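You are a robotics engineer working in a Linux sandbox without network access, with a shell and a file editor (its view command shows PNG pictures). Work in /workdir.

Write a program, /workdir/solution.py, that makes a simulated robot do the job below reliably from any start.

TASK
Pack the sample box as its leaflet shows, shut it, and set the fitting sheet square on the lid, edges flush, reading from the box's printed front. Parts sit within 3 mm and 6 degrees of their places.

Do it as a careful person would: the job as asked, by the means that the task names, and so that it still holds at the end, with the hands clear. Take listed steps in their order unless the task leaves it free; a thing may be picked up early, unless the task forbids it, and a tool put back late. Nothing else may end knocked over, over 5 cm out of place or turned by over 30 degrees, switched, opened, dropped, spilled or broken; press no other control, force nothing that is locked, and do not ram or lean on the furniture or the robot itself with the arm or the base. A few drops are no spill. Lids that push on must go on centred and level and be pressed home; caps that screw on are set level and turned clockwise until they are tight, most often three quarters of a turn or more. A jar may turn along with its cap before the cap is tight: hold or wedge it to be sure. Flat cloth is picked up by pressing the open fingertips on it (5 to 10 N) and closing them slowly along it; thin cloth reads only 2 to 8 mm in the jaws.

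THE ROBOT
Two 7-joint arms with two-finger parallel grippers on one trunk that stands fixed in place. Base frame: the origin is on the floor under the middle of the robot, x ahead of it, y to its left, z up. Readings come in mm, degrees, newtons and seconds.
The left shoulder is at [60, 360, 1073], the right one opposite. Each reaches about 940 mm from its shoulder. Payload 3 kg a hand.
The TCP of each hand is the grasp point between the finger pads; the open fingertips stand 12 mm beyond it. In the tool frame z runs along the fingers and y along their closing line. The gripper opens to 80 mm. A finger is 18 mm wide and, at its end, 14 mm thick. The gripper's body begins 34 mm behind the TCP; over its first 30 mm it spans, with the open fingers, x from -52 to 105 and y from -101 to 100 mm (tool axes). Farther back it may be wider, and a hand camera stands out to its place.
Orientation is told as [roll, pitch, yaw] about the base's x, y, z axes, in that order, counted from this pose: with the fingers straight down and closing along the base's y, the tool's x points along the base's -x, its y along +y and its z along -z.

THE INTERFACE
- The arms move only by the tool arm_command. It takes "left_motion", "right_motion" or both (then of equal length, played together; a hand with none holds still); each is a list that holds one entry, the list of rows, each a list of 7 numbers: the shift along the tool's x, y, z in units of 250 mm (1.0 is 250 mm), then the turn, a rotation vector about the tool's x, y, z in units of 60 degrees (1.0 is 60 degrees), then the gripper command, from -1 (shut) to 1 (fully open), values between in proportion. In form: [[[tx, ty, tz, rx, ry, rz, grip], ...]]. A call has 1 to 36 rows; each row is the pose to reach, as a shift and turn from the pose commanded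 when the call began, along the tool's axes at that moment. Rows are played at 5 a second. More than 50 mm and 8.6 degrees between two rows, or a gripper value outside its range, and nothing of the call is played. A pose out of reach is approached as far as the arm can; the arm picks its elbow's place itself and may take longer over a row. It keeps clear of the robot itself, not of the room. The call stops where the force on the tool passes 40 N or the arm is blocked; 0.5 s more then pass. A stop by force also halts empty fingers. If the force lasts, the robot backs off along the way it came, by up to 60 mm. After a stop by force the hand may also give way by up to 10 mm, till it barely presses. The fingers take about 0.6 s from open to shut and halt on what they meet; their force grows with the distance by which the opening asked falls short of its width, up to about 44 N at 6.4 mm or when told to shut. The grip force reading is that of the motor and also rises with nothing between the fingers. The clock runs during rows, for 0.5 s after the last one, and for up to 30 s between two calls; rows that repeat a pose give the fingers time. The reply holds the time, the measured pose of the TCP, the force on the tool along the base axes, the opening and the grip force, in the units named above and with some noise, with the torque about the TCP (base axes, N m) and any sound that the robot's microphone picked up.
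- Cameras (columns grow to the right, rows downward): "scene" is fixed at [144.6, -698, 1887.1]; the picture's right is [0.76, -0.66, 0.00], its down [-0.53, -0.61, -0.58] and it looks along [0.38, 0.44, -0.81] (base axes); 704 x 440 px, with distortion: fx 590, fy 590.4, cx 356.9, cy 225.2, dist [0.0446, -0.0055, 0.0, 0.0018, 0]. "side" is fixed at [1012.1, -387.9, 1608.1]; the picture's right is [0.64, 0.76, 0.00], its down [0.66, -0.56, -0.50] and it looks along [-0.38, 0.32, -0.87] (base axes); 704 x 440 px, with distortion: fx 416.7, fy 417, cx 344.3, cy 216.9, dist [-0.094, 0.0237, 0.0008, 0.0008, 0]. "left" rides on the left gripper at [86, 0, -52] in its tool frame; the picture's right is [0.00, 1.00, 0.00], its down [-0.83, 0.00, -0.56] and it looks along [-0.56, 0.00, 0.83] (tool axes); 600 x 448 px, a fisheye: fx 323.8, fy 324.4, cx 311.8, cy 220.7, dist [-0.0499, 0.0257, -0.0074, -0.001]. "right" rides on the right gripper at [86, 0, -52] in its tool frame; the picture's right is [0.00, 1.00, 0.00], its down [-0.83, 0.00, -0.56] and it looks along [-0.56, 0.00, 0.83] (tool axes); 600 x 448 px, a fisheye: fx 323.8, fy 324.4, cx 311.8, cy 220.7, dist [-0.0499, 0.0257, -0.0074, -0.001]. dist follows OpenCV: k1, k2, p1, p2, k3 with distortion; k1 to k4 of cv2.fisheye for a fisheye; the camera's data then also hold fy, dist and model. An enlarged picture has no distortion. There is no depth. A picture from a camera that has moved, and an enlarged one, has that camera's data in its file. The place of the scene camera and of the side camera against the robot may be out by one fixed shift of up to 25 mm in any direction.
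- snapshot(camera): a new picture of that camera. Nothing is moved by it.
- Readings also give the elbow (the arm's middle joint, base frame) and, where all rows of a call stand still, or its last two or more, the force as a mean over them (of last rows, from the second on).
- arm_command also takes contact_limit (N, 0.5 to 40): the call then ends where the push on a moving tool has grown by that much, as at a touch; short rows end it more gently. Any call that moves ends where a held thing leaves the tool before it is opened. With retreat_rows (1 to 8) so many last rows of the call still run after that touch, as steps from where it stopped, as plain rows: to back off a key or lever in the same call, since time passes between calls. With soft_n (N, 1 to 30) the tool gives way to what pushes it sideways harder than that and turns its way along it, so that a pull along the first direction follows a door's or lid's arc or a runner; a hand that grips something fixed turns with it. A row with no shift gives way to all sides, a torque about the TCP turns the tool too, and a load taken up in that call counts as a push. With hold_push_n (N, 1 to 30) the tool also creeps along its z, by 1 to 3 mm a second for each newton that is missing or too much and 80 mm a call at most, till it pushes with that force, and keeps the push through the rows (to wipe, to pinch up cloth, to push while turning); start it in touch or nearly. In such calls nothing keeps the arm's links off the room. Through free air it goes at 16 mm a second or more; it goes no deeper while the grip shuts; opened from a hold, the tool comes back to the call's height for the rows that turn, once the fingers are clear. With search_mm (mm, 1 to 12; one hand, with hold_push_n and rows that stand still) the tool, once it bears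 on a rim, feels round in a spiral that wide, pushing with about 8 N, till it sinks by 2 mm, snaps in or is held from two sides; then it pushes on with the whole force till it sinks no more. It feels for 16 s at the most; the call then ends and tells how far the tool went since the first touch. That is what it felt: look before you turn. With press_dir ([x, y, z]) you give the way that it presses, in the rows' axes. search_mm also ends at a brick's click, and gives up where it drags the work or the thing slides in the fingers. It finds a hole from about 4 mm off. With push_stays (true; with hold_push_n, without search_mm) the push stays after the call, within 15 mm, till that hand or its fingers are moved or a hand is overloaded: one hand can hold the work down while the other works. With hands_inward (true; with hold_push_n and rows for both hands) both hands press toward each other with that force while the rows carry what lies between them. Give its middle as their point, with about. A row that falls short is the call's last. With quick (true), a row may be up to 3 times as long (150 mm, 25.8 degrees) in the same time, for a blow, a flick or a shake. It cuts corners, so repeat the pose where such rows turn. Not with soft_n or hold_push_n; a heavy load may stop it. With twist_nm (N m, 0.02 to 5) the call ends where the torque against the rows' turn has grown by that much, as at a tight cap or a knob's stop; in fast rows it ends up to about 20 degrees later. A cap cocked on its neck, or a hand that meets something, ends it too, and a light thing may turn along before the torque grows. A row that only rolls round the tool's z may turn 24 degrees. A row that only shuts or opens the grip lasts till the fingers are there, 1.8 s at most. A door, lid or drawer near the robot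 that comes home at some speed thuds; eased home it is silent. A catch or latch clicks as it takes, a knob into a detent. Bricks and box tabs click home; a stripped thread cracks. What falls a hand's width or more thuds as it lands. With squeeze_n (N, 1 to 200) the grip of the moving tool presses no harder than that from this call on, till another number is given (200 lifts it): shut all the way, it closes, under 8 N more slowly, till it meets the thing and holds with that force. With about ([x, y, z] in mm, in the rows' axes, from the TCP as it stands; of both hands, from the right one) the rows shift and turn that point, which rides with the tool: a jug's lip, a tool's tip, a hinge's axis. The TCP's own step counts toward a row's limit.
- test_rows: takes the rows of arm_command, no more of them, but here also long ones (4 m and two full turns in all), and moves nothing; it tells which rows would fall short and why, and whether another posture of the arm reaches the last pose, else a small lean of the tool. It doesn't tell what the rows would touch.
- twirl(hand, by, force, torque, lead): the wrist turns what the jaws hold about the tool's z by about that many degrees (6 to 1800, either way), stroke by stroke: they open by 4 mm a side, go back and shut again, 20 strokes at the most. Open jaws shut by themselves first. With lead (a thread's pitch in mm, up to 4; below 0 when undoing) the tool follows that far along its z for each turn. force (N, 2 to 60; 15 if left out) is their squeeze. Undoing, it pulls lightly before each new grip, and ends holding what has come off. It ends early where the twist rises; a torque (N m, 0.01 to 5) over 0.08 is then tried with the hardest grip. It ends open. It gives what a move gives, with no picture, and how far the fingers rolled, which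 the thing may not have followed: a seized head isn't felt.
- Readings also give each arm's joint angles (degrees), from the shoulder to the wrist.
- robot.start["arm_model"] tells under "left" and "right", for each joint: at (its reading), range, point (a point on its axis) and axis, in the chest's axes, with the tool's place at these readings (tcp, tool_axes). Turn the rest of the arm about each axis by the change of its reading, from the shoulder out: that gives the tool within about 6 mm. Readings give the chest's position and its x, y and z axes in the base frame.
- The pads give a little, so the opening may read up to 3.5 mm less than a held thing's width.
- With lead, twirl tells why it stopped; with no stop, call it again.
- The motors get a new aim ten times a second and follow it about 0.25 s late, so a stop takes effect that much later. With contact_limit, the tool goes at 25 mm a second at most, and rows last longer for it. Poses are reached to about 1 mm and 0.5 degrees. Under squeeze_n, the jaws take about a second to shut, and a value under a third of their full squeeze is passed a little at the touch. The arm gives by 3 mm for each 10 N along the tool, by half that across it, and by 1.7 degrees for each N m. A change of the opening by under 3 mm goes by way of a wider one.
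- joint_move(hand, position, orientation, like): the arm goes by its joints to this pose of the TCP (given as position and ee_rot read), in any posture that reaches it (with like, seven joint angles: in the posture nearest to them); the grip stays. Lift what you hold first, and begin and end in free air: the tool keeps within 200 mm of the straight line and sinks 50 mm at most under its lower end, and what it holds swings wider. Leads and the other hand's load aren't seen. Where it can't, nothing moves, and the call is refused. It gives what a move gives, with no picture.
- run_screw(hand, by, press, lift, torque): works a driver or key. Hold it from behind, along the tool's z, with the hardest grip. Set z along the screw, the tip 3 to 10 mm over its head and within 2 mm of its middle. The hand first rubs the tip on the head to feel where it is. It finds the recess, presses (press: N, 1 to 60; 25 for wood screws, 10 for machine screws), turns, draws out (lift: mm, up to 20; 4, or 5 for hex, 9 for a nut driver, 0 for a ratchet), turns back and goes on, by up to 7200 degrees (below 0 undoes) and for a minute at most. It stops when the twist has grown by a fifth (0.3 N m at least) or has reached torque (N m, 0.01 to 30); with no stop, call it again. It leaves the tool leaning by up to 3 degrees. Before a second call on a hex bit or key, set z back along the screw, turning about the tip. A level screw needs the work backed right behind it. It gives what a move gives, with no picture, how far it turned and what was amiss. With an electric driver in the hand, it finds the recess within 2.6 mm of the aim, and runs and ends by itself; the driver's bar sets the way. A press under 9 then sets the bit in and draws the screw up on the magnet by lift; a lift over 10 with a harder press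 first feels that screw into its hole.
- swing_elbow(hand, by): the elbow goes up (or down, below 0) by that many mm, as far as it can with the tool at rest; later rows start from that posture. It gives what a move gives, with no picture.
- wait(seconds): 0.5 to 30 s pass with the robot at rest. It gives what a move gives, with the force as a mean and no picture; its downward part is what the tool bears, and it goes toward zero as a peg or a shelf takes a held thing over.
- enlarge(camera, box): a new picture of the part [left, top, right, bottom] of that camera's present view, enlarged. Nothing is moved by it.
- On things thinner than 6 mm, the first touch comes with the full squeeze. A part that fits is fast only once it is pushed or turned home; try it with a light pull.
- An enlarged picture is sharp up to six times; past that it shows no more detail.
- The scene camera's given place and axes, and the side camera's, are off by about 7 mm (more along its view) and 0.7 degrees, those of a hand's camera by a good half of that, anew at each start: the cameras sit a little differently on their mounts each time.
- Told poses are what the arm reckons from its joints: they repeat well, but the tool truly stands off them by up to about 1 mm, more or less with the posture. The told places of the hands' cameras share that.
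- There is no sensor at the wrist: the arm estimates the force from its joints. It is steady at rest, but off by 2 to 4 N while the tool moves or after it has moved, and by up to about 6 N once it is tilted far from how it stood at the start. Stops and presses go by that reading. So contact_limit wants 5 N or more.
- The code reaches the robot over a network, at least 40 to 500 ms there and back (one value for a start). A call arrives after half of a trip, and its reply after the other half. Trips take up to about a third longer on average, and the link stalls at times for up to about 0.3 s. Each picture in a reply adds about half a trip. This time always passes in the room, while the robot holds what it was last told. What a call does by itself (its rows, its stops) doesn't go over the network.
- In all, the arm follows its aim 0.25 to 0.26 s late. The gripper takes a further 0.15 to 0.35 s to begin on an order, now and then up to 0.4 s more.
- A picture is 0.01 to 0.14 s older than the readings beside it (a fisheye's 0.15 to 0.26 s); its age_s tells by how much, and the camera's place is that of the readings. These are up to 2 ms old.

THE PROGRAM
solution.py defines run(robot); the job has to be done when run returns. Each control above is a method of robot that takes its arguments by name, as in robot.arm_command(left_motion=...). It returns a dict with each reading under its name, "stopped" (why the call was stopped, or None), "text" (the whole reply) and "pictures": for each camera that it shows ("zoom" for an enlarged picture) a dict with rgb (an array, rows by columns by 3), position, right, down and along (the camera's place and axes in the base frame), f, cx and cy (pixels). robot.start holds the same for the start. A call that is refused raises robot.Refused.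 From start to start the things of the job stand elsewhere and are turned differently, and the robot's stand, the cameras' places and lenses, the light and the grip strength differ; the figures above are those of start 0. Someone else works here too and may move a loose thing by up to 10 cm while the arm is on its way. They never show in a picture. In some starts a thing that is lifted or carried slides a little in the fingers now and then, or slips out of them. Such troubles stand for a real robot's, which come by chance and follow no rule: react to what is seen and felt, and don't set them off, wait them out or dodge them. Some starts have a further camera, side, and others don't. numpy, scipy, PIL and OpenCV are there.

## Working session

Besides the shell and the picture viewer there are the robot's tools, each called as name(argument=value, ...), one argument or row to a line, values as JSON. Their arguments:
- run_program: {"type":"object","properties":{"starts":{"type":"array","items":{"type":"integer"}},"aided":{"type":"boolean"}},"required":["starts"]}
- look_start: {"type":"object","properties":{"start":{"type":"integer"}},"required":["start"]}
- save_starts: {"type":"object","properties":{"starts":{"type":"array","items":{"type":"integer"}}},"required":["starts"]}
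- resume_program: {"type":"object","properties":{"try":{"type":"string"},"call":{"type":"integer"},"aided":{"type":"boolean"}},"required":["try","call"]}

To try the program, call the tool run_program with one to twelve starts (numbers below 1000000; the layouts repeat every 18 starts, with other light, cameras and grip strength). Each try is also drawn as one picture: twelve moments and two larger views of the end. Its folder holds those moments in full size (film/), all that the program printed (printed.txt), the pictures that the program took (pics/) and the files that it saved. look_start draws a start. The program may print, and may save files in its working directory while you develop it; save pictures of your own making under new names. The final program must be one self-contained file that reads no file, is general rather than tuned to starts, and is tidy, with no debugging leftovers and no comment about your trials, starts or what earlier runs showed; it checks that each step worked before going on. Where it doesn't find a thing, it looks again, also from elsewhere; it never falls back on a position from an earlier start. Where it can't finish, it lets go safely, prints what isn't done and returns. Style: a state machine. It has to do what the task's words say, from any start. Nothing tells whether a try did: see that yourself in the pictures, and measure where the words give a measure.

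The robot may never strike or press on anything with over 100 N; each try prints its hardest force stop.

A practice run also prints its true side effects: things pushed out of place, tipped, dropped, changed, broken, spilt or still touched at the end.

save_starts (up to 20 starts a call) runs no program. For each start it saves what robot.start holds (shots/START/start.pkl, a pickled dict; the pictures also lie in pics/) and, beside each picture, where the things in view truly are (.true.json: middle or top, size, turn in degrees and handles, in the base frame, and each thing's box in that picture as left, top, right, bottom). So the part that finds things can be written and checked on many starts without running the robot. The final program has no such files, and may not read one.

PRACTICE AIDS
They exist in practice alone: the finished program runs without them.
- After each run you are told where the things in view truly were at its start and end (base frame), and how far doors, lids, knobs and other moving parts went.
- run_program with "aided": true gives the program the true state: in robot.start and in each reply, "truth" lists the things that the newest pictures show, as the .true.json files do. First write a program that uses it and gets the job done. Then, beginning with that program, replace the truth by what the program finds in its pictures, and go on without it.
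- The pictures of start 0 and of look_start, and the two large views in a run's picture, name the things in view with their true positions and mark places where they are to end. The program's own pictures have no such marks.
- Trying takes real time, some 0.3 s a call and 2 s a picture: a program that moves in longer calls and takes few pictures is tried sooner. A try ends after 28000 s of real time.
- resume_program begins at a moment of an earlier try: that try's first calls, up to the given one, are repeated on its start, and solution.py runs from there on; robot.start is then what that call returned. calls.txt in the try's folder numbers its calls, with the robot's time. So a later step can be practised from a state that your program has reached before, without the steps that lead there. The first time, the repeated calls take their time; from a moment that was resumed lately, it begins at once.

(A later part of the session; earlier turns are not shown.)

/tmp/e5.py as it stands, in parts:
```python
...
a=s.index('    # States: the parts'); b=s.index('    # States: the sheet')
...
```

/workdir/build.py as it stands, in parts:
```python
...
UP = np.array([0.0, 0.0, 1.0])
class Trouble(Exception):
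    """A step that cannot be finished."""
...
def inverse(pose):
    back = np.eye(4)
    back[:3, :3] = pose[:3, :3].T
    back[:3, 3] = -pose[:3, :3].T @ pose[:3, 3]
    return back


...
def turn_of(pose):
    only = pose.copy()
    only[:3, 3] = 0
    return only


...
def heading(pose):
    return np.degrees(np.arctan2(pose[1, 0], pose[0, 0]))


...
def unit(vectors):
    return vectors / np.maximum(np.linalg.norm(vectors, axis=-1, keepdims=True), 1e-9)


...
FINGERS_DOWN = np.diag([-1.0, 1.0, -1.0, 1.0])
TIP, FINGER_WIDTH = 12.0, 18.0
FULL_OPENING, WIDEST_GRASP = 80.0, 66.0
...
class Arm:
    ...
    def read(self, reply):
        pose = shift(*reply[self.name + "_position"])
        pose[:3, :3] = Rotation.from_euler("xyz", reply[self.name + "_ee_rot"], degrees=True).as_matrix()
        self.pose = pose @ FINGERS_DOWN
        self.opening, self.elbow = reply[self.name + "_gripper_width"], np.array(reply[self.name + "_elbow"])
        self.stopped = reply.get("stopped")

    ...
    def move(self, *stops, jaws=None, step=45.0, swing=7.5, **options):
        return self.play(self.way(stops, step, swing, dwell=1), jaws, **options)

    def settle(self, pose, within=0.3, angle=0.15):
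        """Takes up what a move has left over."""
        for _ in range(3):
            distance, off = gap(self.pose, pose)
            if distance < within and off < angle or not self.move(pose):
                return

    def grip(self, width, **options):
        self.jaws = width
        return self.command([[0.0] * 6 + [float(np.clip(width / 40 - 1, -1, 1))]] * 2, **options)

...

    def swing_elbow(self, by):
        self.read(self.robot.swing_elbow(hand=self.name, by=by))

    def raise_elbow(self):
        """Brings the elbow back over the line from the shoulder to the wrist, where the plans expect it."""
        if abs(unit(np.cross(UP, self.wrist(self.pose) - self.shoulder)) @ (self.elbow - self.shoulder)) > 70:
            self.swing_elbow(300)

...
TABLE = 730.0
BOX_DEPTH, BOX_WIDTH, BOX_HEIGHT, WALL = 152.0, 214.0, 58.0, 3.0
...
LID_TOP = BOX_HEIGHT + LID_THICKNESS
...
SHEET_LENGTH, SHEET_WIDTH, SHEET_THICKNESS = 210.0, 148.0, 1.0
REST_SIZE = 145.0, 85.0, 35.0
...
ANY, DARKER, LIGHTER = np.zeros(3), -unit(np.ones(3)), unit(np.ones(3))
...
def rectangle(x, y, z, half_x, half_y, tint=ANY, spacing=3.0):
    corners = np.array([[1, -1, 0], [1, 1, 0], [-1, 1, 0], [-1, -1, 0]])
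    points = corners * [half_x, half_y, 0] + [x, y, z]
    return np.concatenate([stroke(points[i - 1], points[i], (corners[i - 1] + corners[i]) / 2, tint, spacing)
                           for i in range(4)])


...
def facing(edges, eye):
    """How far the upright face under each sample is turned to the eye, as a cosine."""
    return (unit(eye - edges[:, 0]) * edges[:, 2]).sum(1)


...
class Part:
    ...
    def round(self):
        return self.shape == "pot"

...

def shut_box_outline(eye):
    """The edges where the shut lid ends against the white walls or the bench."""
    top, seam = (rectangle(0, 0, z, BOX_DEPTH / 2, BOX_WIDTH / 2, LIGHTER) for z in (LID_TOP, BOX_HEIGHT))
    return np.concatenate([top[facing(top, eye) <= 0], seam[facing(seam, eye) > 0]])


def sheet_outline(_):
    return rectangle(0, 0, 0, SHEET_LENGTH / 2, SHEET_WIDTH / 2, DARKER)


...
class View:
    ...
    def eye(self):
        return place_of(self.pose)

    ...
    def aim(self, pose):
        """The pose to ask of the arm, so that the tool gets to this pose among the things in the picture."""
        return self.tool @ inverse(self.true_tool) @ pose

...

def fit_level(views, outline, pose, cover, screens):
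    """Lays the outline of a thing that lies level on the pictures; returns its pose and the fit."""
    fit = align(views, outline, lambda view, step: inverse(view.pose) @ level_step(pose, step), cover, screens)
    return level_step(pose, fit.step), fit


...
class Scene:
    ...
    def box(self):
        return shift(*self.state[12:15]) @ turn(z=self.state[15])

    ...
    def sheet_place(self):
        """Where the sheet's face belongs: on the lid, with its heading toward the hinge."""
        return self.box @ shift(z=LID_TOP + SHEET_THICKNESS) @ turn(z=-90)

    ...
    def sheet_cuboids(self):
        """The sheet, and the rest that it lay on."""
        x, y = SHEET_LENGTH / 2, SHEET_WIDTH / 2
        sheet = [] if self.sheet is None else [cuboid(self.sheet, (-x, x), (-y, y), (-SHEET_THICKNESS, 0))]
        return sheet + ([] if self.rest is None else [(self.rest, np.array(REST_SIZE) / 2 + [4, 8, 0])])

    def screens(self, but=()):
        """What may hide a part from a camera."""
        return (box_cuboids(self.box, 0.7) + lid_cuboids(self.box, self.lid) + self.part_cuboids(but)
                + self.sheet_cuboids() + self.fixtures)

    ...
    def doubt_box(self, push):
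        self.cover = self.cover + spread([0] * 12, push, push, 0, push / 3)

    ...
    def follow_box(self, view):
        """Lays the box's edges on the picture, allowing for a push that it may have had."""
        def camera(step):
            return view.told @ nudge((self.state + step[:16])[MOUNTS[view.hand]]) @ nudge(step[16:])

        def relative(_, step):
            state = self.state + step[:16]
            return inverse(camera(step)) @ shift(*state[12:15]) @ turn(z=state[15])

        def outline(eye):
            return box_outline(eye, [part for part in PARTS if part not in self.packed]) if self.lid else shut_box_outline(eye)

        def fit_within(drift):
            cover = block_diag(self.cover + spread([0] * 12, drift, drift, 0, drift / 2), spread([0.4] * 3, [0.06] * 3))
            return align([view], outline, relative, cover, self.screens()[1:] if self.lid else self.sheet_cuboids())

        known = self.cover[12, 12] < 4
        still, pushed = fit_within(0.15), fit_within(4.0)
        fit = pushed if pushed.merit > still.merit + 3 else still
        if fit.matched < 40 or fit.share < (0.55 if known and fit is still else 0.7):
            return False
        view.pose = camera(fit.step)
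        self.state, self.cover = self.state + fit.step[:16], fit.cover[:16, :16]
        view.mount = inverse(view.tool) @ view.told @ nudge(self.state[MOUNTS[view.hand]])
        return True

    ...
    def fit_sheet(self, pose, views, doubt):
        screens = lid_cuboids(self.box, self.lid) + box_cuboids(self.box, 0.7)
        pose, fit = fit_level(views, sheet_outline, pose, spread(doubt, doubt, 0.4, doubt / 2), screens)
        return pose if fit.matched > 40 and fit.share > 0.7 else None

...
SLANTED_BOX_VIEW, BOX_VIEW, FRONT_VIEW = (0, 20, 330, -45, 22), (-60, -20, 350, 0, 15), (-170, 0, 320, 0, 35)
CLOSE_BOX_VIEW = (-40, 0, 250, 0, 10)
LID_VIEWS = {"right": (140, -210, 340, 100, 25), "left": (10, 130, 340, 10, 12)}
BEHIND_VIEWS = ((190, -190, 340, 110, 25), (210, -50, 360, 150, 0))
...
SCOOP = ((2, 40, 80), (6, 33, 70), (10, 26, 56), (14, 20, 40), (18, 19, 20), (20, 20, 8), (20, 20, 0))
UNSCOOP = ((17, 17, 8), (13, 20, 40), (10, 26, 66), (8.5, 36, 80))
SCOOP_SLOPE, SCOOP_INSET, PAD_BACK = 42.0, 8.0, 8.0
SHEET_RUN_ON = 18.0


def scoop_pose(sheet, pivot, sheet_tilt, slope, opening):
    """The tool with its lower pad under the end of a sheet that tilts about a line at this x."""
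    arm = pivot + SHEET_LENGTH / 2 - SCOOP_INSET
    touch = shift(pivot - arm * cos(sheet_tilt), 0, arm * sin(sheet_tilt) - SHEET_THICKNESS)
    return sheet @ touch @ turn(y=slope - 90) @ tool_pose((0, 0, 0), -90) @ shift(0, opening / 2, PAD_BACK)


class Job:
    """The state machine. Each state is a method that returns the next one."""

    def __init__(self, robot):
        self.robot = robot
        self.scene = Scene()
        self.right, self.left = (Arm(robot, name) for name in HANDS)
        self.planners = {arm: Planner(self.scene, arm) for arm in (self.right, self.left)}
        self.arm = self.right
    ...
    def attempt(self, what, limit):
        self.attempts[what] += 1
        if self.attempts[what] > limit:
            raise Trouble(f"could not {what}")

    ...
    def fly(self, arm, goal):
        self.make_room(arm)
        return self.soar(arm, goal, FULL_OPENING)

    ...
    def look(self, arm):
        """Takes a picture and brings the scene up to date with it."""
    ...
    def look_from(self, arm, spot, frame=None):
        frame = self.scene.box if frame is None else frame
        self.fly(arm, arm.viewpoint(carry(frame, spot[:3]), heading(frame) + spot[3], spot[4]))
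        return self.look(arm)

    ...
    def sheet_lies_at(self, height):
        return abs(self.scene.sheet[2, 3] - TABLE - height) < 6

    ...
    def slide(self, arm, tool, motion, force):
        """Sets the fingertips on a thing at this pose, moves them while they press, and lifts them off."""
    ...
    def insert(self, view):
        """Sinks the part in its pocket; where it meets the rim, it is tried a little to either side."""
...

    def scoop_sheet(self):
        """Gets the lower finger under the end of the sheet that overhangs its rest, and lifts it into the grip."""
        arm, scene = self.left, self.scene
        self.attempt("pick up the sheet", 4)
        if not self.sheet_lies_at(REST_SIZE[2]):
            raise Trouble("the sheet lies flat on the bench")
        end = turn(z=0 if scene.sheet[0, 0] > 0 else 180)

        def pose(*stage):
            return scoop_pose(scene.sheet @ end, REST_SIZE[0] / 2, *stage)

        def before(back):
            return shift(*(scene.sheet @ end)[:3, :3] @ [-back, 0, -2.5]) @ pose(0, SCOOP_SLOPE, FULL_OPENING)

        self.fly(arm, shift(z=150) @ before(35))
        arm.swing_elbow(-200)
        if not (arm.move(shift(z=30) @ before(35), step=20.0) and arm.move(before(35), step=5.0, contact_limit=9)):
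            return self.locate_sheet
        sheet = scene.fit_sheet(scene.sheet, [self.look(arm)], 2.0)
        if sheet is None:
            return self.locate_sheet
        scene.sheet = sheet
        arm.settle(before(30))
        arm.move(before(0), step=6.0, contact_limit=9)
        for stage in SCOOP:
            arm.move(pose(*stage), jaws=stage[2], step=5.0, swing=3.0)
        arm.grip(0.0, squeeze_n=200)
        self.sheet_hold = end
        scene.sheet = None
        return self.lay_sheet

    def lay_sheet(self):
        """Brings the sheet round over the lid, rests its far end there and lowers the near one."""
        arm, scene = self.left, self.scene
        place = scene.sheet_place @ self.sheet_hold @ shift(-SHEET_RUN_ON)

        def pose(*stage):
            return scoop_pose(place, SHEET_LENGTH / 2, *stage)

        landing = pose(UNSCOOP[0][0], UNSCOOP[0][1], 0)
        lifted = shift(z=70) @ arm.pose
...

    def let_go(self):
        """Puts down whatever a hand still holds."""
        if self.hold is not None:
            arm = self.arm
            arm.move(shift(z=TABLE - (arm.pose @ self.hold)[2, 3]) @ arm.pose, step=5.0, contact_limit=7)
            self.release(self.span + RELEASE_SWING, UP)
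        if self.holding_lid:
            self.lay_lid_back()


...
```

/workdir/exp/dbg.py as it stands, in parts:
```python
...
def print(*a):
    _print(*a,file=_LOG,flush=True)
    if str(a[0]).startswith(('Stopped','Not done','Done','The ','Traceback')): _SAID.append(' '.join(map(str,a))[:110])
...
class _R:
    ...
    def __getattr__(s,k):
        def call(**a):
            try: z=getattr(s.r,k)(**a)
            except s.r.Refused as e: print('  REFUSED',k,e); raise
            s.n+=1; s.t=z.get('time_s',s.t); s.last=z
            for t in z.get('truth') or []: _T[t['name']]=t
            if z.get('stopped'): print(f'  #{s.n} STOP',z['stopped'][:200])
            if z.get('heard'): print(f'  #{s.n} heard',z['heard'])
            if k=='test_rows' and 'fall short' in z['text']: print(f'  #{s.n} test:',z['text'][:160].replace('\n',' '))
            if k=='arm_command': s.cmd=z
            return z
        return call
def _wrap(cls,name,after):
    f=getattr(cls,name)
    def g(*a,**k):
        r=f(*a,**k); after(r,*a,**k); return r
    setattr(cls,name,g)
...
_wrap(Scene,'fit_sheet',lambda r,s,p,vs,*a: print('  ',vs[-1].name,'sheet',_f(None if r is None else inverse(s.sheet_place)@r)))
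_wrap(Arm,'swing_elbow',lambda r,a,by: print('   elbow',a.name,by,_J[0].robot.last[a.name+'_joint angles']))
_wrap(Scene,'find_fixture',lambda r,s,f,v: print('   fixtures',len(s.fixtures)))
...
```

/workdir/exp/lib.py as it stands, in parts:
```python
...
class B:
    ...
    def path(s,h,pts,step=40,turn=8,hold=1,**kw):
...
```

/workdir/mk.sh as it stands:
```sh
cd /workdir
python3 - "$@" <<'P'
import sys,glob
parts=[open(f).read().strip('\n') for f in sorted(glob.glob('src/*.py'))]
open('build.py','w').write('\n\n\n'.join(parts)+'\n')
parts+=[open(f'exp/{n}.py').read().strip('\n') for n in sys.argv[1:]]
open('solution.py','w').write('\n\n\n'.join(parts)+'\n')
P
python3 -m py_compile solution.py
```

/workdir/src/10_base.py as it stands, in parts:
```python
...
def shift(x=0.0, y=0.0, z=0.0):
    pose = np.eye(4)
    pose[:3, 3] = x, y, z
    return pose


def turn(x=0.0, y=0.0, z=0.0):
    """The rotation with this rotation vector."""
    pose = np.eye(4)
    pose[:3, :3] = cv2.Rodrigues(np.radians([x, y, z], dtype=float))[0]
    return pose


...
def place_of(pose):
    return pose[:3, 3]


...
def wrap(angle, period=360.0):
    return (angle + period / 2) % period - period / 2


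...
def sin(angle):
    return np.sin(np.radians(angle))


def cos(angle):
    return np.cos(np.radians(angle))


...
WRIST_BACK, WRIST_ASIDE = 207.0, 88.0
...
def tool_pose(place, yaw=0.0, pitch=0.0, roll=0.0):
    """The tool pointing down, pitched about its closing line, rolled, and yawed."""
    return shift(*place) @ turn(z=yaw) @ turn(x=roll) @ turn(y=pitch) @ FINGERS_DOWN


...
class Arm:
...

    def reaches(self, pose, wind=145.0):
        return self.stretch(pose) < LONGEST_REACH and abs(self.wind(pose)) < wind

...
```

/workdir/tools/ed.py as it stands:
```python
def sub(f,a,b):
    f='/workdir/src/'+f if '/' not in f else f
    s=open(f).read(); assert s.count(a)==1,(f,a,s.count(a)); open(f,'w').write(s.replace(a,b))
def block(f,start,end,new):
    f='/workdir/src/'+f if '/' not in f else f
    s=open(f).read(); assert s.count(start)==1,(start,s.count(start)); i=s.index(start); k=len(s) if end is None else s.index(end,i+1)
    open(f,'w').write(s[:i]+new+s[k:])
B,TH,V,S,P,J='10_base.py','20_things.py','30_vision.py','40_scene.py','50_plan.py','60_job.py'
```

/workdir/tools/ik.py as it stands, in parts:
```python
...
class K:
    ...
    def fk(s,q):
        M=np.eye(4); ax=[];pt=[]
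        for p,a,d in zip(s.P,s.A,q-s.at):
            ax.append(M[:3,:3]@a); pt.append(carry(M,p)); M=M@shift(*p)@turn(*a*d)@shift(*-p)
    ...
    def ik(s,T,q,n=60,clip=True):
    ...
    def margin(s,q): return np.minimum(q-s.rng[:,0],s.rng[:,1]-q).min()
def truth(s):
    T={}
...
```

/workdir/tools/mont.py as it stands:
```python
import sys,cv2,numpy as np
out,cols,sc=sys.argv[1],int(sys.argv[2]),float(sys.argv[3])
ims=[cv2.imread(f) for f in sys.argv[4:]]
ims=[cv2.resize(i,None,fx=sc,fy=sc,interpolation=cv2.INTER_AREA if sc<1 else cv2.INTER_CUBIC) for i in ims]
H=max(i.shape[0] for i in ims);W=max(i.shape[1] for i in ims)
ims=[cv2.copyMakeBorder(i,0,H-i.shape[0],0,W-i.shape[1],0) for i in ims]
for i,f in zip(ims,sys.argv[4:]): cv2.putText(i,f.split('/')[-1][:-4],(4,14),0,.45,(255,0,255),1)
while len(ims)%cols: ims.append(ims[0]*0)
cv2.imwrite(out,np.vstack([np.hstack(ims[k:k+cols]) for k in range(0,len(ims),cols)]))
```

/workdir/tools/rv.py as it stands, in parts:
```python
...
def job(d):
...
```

```bash
cd /workdir; cat > tools/ik2.py <<'E'
import sys; sys.path.insert(0,'/workdir/tools')
from ik import *
k=K('left'); rg=np.random.default_rng(0); mid=k.rng.mean(1)
def norm(q): return mid+wrap(q-mid)
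for s in map(int,sys.argv[1:]):
  t=truth(s)['fitting sheet']; sh=shift(*t['centre'][:2],766)@turn(z=wrap(t['yaw'],180))
  for roll in (0,180):
    Ps=[shift(-35)@scoop_pose(sh,72.5,0,42,80)]+[scoop_pose(sh,72.5,*g) for g in SCOOP[1::2]]; Ps.append(shift(z=70)@Ps[-1]); Ps=[p@turn(z=roll) for p in Ps]
    R=[]
    for _ in range(70):
        q0=rg.uniform(*k.rng.T); q0[3]=130; q0[1]=abs(q0[1])
        q=k.ik(Ps[2],q0,clip=False)
        if q is None: continue
        q=norm(q)
        if q[1]<0: q=norm(q*[1,-1,1,1,1,1,1]+[180,0,180,0,0,0,0])
        if k.margin(q)<-15: continue
        Q=[k.ik(p,q,clip=False) for p in Ps]
        if any(x is None for x in Q): continue
        R.append((min(map(k.margin,Q)),Q[0].round(),Q[-2].round(),k.fk(q)[2][3].round()))
    R.sort(key=lambda r:-r[0]); print(s,t['centre'][:2],t['yaw'],'roll',roll,len(R))
    for r in R[:2]: print('   ',round(r[0]),*r[1:])
E
python3 tools/ik2.py 14 0 10 1 & python3 tools/ik2.py 12 11 5 9 >/tmp/w2; wait; cat /tmp/w2
```

```text
14 [610.0, 192.0] -14.0 roll 0 35
    -12 [  35.   22.  -14.  141. -175.   31.   95.] [  36.   21.  -15.  150. -174.   60.   94.] [ 226.  267. 1339.]
    -13 [ -11.   24.   26.  142. -168.   33.   72.] [ -13.   23.   27.  150. -177.   61.   78.] [ 256.  365. 1334.]
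14 [610.0, 192.0] -14.0 roll 180 31
    -11 [  16.   21.    3.  142. -172.   31.  -94.] [  16.   20.    3.  150. -175.   60.  -92.] [ 239.  305. 1340.]
    -11 [  16.   22.    3.  142. -172.   31.  -95.] [  16.   20.    3.  150. -175.   60.  -92.] [ 240.  306. 1340.]
0 [582.0, 154.0] 1.0 roll 0 37
    23 [  54.   23.  -23.  141. -140.   29.   85.] [  60.   23.  -22.  147. -139.   56.   89.] [ 185.  206. 1332.]
    23 [  49.   23.  -17.  142. -140.   31.   83.] [  54.   22.  -17.  147. -139.   57.   87.] [ 194.  217. 1334.]
0 [582.0, 154.0] 1.0 roll 180 41
    23 [  56.   24.  -24.  141. -141.   29.  -94.] [  62.   24.  -25.  147. -138.   55.  -90.] [ 182.  202. 1331.]
    23 [  55.   24.  -23.  141. -140.   29.  -95.] [  60.   23.  -23.  147. -139.   56.  -91.] [ 185.  205. 1332.]
10 [615.0, 190.0] -17.0 roll 0 28
    -18 [  42.   24.  -21.  141. -182.   31.  102.] [  42.   22.  -22.  149. -178.   59.   98.] [ 223.  254. 1335.]
    -19 [  45.   24.  -23.  141. -183.   31.  104.] [  46.   23.  -25.  149. -178.   59.  100.] [ 220.  246. 1334.]
10 [615.0, 190.0] -17.0 roll 180 40
    -17 [  32.   22.  -12.  141. -180.   31.  -84.] [  32.   21.  -13.  149. -179.   60.  -85.] [ 232.  276. 1338.]
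    -18 [  43.   24.  -22.  141. -182.   31.  -77.] [  44.   23.  -24.  149. -178.   59.  -81.] [ 222.  250. 1334.]
1 [708.0, 332.0] 11.0 roll 0 31
    8 [  13.   29.   -8.  127. -155.   24.   81.] [  17.   27.   -7.  135. -156.   52.   86.] [ 273.  307. 1315.]
    8 [  13.   29.   -7.  127. -154.   24.   81.] [  16.   27.   -7.  135. -156.   52.   85.] [ 273.  309. 1315.]
1 [708.0, 332.0] 11.0 roll 180 41
    8 [  14.   29.   -9.  127. -155.   24.  -98.] [  18.   27.   -8.  135. -156.   52.  -94.] [ 272.  305. 1315.]
    6 [ -10.   29.   14.  129. -150.   29. -113.] [  -8.   28.   16.  136. -158.   56. -104.] [ 280.  369. 1314.]
12 [707.0, 348.0] 8.0 roll 0 35
    -1 [  -2.   28.    4.  128. -160.   26.   77.] [  -1.   27.    5.  136. -165.   54.   83.] [ 276.  354. 1318.]
    -1 [  -6.   29.    7.  129. -160.   26.   75.] [  -4.   27.    9.  137. -165.   54.   81.] [ 277.  364. 1317.]
12 [707.0, 348.0] 8.0 roll 180 37
    0 [  11.   29.   -8.  128. -164.   24.  -93.] [  14.   27.   -8.  136. -164.   52.  -91.] [ 273.  318. 1317.]
    0 [   8.   29.   -5.  128. -163.   24.  -96.] [  10.   27.   -5.  136. -164.   53.  -93.] [ 274.  328. 1318.]
11 [750.0, 128.0] -17.0 roll 0 29
    -13 [  23.   38.   -3.  109. -175.   15.   89.] [  22.   34.   -3.  120. -177.   44.   90.] [ 290.  271. 1287.]
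    -13 [  10.   38.    9.  110. -168.   16.   74.] [   6.   35.   13.  120. -177.   45.   81.] [ 305.  316. 1285.]
11 [750.0, 128.0] -17.0 roll 180 37
    -13 [  19.   38.    1.  110. -173.   16.  -96.] [  17.   34.    2.  120. -177.   45.  -92.] [ 295.  285. 1287.]
    -13 [  18.   38.    2.  110. -172.   16.  -97.] [  16.   34.    3.  120. -177.   45.  -93.] [ 296.  288. 1287.]
5 [617.0, 108.0] -5.0 roll 0 35
    18 [  41.   26.  -10.  133. -143.   28.   79.] [  46.   25.  -10.  140. -146.   55.   85.] [ 216.  222. 1324.]
    18 [  38.   26.   -7.  134. -143.   29.   77.] [  42.   25.   -7.  140. -146.   56.   84.] [ 221.  228. 1325.]
5 [617.0, 108.0] -5.0 roll 180 44
    18 [  44.   27.  -13.  133. -143.   27. -100.] [  49.   25.  -13.  140. -146.   54.  -94.] [ 212.  215. 1323.]
    18 [  45.   27.  -13.  133. -143.   27. -100.] [  49.   25.  -13.  140. -146.   54.  -94.] [ 212.  215. 1323.]
9 [680.0, 290.0] 17.0 roll 0 37
    26 [  33.   29.  -20.  131. -138.   25.   80.] [  39.   28.  -20.  136. -138.   51.   85.] [ 248.  244. 1314.]
    26 [  31.   29.  -19.  131. -138.   25.   79.] [  38.   28.  -18.  136. -138.   51.   85.] [ 249.  248. 1314.]
9 [680.0, 290.0] 17.0 roll 180 47
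    26 [  34.   29.  -21.  130. -138.   24.  -99.] [  41.   28.  -21.  136. -138.   50.  -94.] [ 246.  240. 1313.]
    26 [  35.   29.  -22.  130. -138.   24.  -98.] [  41.   29.  -22.  136. -138.   50.  -94.] [ 245.  238. 1312.]
```

```bash
cd /workdir; rm -f /tmp/a.png; python3 tools/mont.py /tmp/a.png 2 1.25 runs/025_start3/v370.png runs/025_start12/v306.png runs/025_start3/v368.png runs/025_start12/v232.png
```

```text
(no output)
```

View /tmp/a.png

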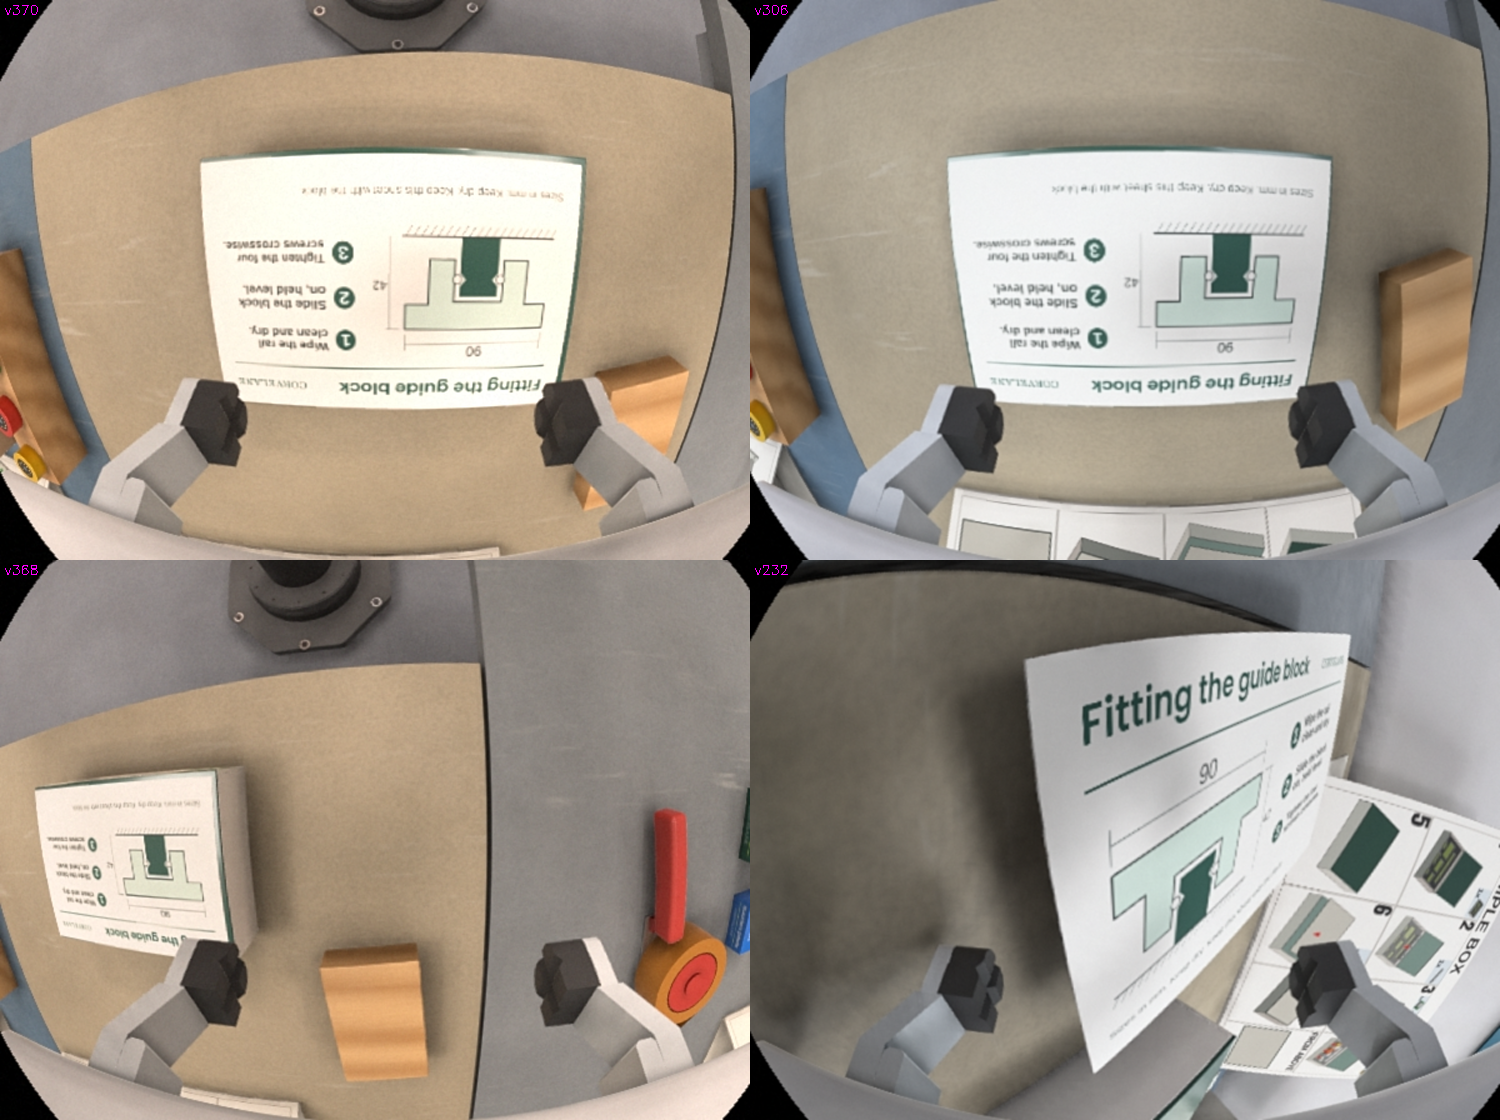

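```bash
cd /workdir; python3 - <<'E'
import sys; sys.path.insert(0,'tools')
from ed import *
block(J,'def scoop_pose','class Job','''def scoop_pose(sheet, pivot, skew, sheet_tilt, slope, opening):
    """The tool with its lower pad under the end of a sheet that tilts about a line at this x."""
    arm = pivot + SHEET_LENGTH / 2 - SCOOP_INSET
    touch = shift(pivot - arm * cos(sheet_tilt), 0, arm * sin(sheet_tilt) - SHEET_THICKNESS) @ turn(y=sheet_tilt) @ turn(z=skew)
    return sheet @ touch @ turn(y=slope - sheet_tilt - 90) @ tool_pose((0, 0, 0), -90) @ shift(0, opening / 2, PAD_BACK)


''')
sub(B,'''    def reaches(self''','''    def bend(self, pose):
        """How far to the left of the arm's own bearing a level hand points."""
        out, ahead = place_of(pose) - WRIST_BACK * pose[:3, 2] - self.shoulder, pose[:3, 2]
        return np.degrees(np.arctan2(np.cross(out, ahead)[2], out[:2] @ ahead[:2]))

    def reaches(self''')
E
sh mk.sh dbg; cat > tools/ik3.py <<'E'
import sys; sys.path.insert(0,'/workdir/tools')
from ik import *
k=K('left'); j=job('/workdir/runs/025_start1'); a=j.left
like=[42,25,-14,136,-138,29,82]
for s in range(18):
  t=truth(s)['fitting sheet']; sh=shift(*t['centre'][:2],766)@turn(z=wrap(t['yaw'],180))
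  sk=next(x for x in range(0,60,3) if a.bend(scoop_pose(sh,72.5,x,*SCOOP[-1]))>36)
  Ps=[shift(-35,0,150)@scoop_pose(sh,72.5,sk,0,42,80),shift(-35)@scoop_pose(sh,72.5,sk,0,42,80)]+[scoop_pose(sh,72.5,sk,*g) for g in SCOOP]; Ps.append(shift(z=70)@Ps[-1])
  q=like;Q=[]
  for p in Ps: q=k.ik(p,q,clip=False); Q.append(q)
  print(s,t['centre'][:2],t['yaw'],'skew',sk,round(min(map(k.margin,Q))),Q[0].round(),Q[1].round(),Q[-2].round())
E
python3 tools/ik3.py
```

```text
0 [582.0, 154.0] 1.0 skew 0 23 [  47.   -5.  -21.  150. -116.   23.   46.] [  50.   23.  -18.  142. -140.   30.   83.] [  55.   23.  -18.  147. -139.   58.   88.]
1 [708.0, 332.0] 11.0 skew 9 21 [  34.    9.  -32.  135. -118.   14.   47.] [  28.   31.  -22.  127. -143.   22.   83.] [  37.   31.  -24.  133. -140.   49.   85.]
2 [708.0, 239.0] -26.0 skew 42 21 [  36.   10.  -31.  132. -118.   13.   47.] [  30.   32.  -21.  124. -143.   21.   82.] [  43.   34.  -25.  131. -138.   54.   75.]
3 [750.0, 175.0] -3.0 skew 12 27 [  44.   18.  -31.  123. -105.   11.   38.] [  37.   38.  -21.  114. -132.   17.   73.] [  44.   37.  -22.  120. -137.   43.   79.]
4 [660.0, 163.0] 5.0 skew 0 25 [  45.    6.  -25.  137. -112.   19.   43.] [  44.   29.  -19.  129. -136.   24.   78.] [  49.   29.  -19.  135. -138.   51.   85.]
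5 [617.0, 108.0] -5.0 skew 3 23 [  48.    3.  -21.  141. -115.   20.   45.] [  48.   27.  -16.  133. -139.   27.   79.] [  53.   27.  -16.  139. -140.   54.   85.]
6 [600.0, 154.0] 1.0 skew 0 22 [  46.   -2.  -22.  147. -117.   22.   46.] [  48.   24.  -18.  139. -141.   29.   83.] [  53.   24.  -18.  145. -140.   56.   88.]
7 [726.0, 159.0] -6.0 skew 15 29 [  45.   15.  -29.  127. -106.   14.   39.] [  40.   36.  -21.  118. -131.   19.   74.] [  48.   36.  -22.  123. -134.   45.   78.]
8 [659.0, 192.0] 5.0 skew 3 26 [  44.    4.  -26.  139. -113.   19.   44.] [  42.   29.  -20.  131. -137.   25.   80.] [  48.   28.  -20.  137. -138.   52.   85.]
9 [680.0, 290.0] 17.0 skew 0 26 [  38.    5.  -30.  139. -114.   19.   45.] [  36.   29.  -23.  130. -138.   24.   82.] [  42.   29.  -23.  136. -138.   50.   87.]
10 [615.0, 190.0] -17.0 skew 24 18 [  41.   -3.  -25.  148. -122.   20.   47.] [  43.   24.  -22.  140. -146.   29.   87.] [  52.   25.  -23.  146. -140.   57.   82.]
11 [750.0, 128.0] -17.0 skew 24 29 [  45.   20.  -30.  121. -103.   10.   37.] [  39.   39.  -21.  111. -130.   16.   71.] [  48.   39.  -23.  118. -135.   43.   74.]
12 [707.0, 348.0] 8.0 skew 15 22 [  32.    8.  -33.  135. -117.   15.   46.] [  27.   31.  -23.  127. -142.   22.   84.] [  37.   32.  -25.  133. -138.   49.   83.]
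13 [705.0, 288.0] 10.0 skew 6 23 [  37.    9.  -31.  134. -116.   15.   46.] [  32.   31.  -21.  126. -141.   22.   82.] [  39.   31.  -22.  132. -140.   49.   85.]
14 [610.0, 192.0] -14.0 skew 21 19 [  41.   -4.  -25.  149. -121.   21.   47.] [  44.   24.  -22.  141. -145.   29.   86.] [  53.   25.  -23.  146. -139.   57.   83.]
15 [715.0, 272.0] -2.0 skew 18 23 [  37.   10.  -31.  133. -117.   14.   46.] [  31.   32.  -21.  125. -141.   21.   82.] [  40.   32.  -23.  131. -139.   49.   81.]
16 [680.0, 250.0] -11.0 skew 24 18 [  36.    5.  -29.  138. -122.   15.   49.] [  33.   29.  -21.  131. -146.   24.   85.] [  43.   30.  -24.  137. -142.   53.   81.]
17 [716.0, 315.0] 4.0 skew 15 21 [  34.   10.  -32.  133. -118.   13.   47.] [  28.   32.  -22.  125. -143.   21.   83.] [  37.   32.  -24.  131. -140.   48.   82.]
```

```bash
cd /workdir; python3 - <<'E'
import sys; sys.path.insert(0,'tools')
from ed import *
block(J,'def scoop_pose','class Job','''def scoop_pose(sheet, pivot, skew, sheet_tilt, slope, opening):
    """The tool with its lower pad under the end of a sheet that tilts about a line at this x.

    A skewed hand takes the sheet near its corner, which would otherwise touch the palm.
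    """
    arm = pivot + SHEET_LENGTH / 2 - SCOOP_INSET
    touch = shift(pivot - arm * cos(sheet_tilt), -1.3 * skew, arm * sin(sheet_tilt) - SHEET_THICKNESS)
    slant = turn(y=sheet_tilt) @ turn(z=skew) @ turn(y=slope - sheet_tilt - 90)
    return sheet @ touch @ slant @ tool_pose((0, 0, 0), -90) @ shift(0, opening / 2, PAD_BACK)


''')
sub(J,"SHEET_RUN_ON = 18.0\n","SCOOP_POSTURE = [40.0, 8.0, -28.0, 137.0, -116.0, 18.0, 46.0]\nSHEET_RUN_ON = 18.0\n")
sub(B,'''    def swing_elbow(self, by):
        self.read(self.robot.swing_elbow(hand=self.name, by=by))

''','''    def take_posture(self, pose, joints):
        """Goes to a pose in free air, in the posture nearest to these joint angles."""
        orientation = Rotation.from_matrix((pose @ FINGERS_DOWN)[:3, :3]).as_euler("xyz", degrees=True)
        try:
            self.read(self.robot.joint_move(hand=self.name, position=place_of(pose).tolist(), orientation=orientation.tolist(), like=joints))
        except self.robot.Refused:
            self.move(pose)

''')
sub(B,"            self.swing_elbow(300)","            self.read(self.robot.swing_elbow(hand=self.name, by=300))")
block(J,'    def scoop_sheet','    def let_go','''    def scoop_sheet(self):
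        """Gets the lower finger under the end of the sheet that overhangs its rest, and lifts it into the grip."""
        arm, scene = self.left, self.scene
        self.attempt("pick up the sheet", 4)
        if not self.sheet_lies_at(REST_SIZE[2]):
            raise Trouble("the sheet lies flat on the bench")
        end = turn(z=0 if scene.sheet[0, 0] > 0 else 180)

        def pose(*stage):
            return scoop_pose(scene.sheet @ end, REST_SIZE[0] / 2, *stage)

        def before(back):
            return shift(*(scene.sheet @ end)[:3, :3] @ [-back, 0, -2.5]) @ pose(skew, 0, SCOOP_SLOPE, FULL_OPENING)

        skew = next((skew for skew in range(0, 30, 3) if arm.bend(pose(skew, *SCOOP[-1])) > 30), 30)
        self.fly(arm, shift(z=170) @ before(35))
        arm.take_posture(shift(z=150) @ before(35), SCOOP_POSTURE)
        if not (arm.move(shift(z=30) @ before(35), step=20.0) and arm.move(before(35), step=5.0, contact_limit=9)):
            return self.locate_sheet
        sheet = scene.fit_sheet(scene.sheet, [self.look(arm)], 2.0)
        if sheet is None:
            return self.locate_sheet
        scene.sheet = sheet
        arm.settle(before(30))
        arm.move(before(0), step=6.0, contact_limit=9)
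        for stage in SCOOP:
            arm.move(pose(skew, *stage), jaws=stage[2], step=5.0, swing=3.0)
        arm.grip(0.0, squeeze_n=200)
        self.sheet_hold = end, skew
        scene.sheet = None
        return self.lay_sheet

    def lay_sheet(self):
        """Brings the sheet round over the lid, rests its far end there and lowers the near one."""
        arm, scene = self.left, self.scene
        end, skew = self.sheet_hold
        place = scene.sheet_place @ end @ shift(-SHEET_RUN_ON)

        def pose(*stage):
            return scoop_pose(place, SHEET_LENGTH / 2, skew, *stage)

        landing = pose(UNSCOOP[0][0], UNSCOOP[0][1], 0)
        lifted = shift(z=70) @ arm.pose
        steep = [shift(*at[:2, 3], TABLE + 285) @ turn(*40 * unit(np.cross(UP, at[:3, 2]))) @ turn_of(at) for at in (lifted, landing)]
        steep = [shift(*50 * at[:3, 2] * [1, 1, 0]) @ at for at in steep]
        arrived = arm.move(lifted, step=15.0) and arm.move(*steep, shift(z=40) @ landing, step=25.0, swing=5.0)
        if arrived and arm.move(shift(z=1) @ landing, step=8.0):
            for stage in UNSCOOP:
                arm.move(pose(*stage), jaws=stage[2], step=5.0, swing=3.0)
            arm.move(shift(*-36 * place[:3, 0]) @ arm.pose, step=3.0)
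        self.sheet_hold = None
        arm.move(shift(z=100) @ arm.pose, step=25.0)
        return self.locate_sheet

    def square_sheet(self):
        """Slides the sheet with the fingertips until its edges are flush with the lid's."""
        arm, scene = self.left, self.scene
        self.attempt("square the sheet", 9)
        view = self.look_from(arm, SHEET_VIEW)
        scene.sheet = scene.fit_sheet(scene.sheet, [view], 4.0)
        if scene.sheet is None or not view.shows_box:
            return self.locate_sheet
        error = inverse(scene.sheet_place) @ scene.sheet
        if abs(heading(error)) > 90 and abs(wrap(heading(error), 180)) < 5 and scene.fit_sheet(scene.sheet, [view], 1.0) is None:
            return self.locate_sheet
        off = np.linalg.norm(error[:2, 3]) + SHEET_LENGTH / 2 * abs(np.radians(heading(error)))
        if off < (1.2 if self.attempts["square the sheet"] < 5 else 2.4):
            self.sheet_set = True
            return None
        press = shift(*(scene.sheet[:2, 3] + scene.box[:2, 3]) / 2, scene.sheet_place[2, 3] + TIP) @ turn_of(scene.box) @ FINGERS_DOWN
        correction = scene.sheet_place @ inverse(shift(z=scene.sheet_place[2, 3] - scene.sheet[2, 3]) @ scene.sheet)
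        self.slide(arm, view.aim(press), correction, 6.0)
        scene.sheet = scene.sheet_place
        scene.doubt_box(0.7)
        return self.square_sheet

''')
sub(J,'''        if abs(heading(error)) > 90 and abs(wrap(heading(error), 180)) < 5 and scene.fit_sheet(scene.sheet, [view], 1.0) is None:
            return self.locate_sheet
''','')
sub(J,"CLOSE_BOX_VIEW = (-40, 0, 250, 0, 10)\n","CLOSE_BOX_VIEW, SHEET_VIEW = (-40, 0, 250, 0, 10), (-150, 185, 260, -50, 36)\n")
block(TH,'def shut_box_outline','def sheet_outline','''def shut_box_outline(eye):
    """The edges where the shut lid ends against the white walls or the bench, and the walls' feet."""
    top, seam, foot = (rectangle(0, 0, z, BOX_DEPTH / 2, BOX_WIDTH / 2, tint)
                       for z, tint in ((LID_TOP, LIGHTER), (BOX_HEIGHT, LIGHTER), (0, ANY)))
    return np.concatenate([top[facing(top, eye) <= 0], seam[facing(seam, eye) > 0], foot[facing(foot, eye) > 0.15]])


''')
sub(S,"self.screens()[1:] if self.lid else self.sheet_cuboids())","screens)")
sub(S,'''        known = self.cover[12, 12] < 4
''','''        screens = self.screens()[1:] if self.lid else [(pose, half + [2.5, 2.5, 0]) for pose, half in self.sheet_cuboids()]
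        known = self.cover[12, 12] < 4
''')
sub('exp/dbg.py',"_wrap(Arm,'swing_elbow',lambda r,a,by: print('   elbow',a.name,by,_J[0].robot.last[a.name+'_joint angles']))","_wrap(Arm,'take_posture',lambda r,a,*z: print('   posture',a.name,_J[0].robot.last[a.name+'_joint angles']))\n_wrap(Arm,'grip',lambda r,a,w,**k: w or print('   grip',a.opening))")
sub('exp/dbg.py',"            if k=='arm_command': s.cmd=z","            if k=='arm_command': s.cmd=z\n            if k=='swing_elbow': print('   elbow',z[a['hand']+'_joint angles'])")
sub('exp/dbg.py',"print(f'  #{s.n} STOP',z['stopped'][:200])","print(f'  #{s.n} STOP',z['stopped'][8:75])")
sub('tools/ik3.py',"range(0,60,3) if a.bend(scoop_pose(sh,72.5,x,*SCOOP[-1]))>36","range(0,33,3) if x==30 or a.bend(scoop_pose(sh,72.5,x,*SCOOP[-1]))>30")
E
sh mk.sh dbg; python3 tools/ik3.py | cut -c1-45 | paste - - ; python3 - <<'E'
import sys; sys.path.insert(0,'/workdir')
from build import *
p=scoop_pose(np.eye(4),72.5,0,20,20,0); print((turn(*40*unit(np.cross(UP,p[:3,2])))@p)[:3,2],(p@turn(x=40))[:3,2])
E
```

```text
0 [582.0, 154.0] 1.0 skew 0 23 [  47.   -5.  	1 [708.0, 332.0] 11.0 skew 6 18 [  34.    9. 
2 [708.0, 239.0] -26.0 skew 30 8 [  36.   10.	3 [750.0, 175.0] -3.0 skew 9 23 [  44.   19. 
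4 [660.0, 163.0] 5.0 skew 0 25 [  45.    6.  	5 [617.0, 108.0] -5.0 skew 0 18 [  47.    3. 
6 [600.0, 154.0] 1.0 skew 0 22 [  46.   -2.  	7 [726.0, 159.0] -6.0 skew 9 21 [  44.   16. 
8 [659.0, 192.0] 5.0 skew 0 21 [  43.    5.  	9 [680.0, 290.0] 17.0 skew 0 26 [  38.    5. 
10 [615.0, 190.0] -17.0 skew 18 14 [  41.   -	11 [750.0, 128.0] -17.0 skew 18 21 [  45.   2
12 [707.0, 348.0] 8.0 skew 9 14 [  32.    9. 	13 [705.0, 288.0] 10.0 skew 3 19 [  36.    9.
14 [610.0, 192.0] -14.0 skew 15 14 [  41.   -	15 [715.0, 272.0] -2.0 skew 12 16 [  36.   11
16 [680.0, 250.0] -11.0 skew 18 13 [  37.    	17 [716.0, 315.0] 4.0 skew 12 19 [  35.   10.
[ 0.5        0.        -0.8660254] [ 5.00000000e-01 -3.93593894e-17 -8.66025404e-01]
```

```bash
cd /workdir; ls; ls runs | tail -5; wc -l src/*.py; sh mk.sh dbg; python3 -c "import ast;ast.parse(open('/workdir/solution.py').read())" && echo ok
```

```text
__pycache__
build.py
exp
mk.sh
pics
runs
shots
solution.py
src
start0
tools
025_start4
025_start5
025_start7
025_start9
026_start13
  298 src/10_base.py
  321 src/20_things.py
  243 src/30_vision.py
  281 src/40_scene.py
  302 src/50_plan.py
  584 src/60_job.py
 2029 total
ok
```

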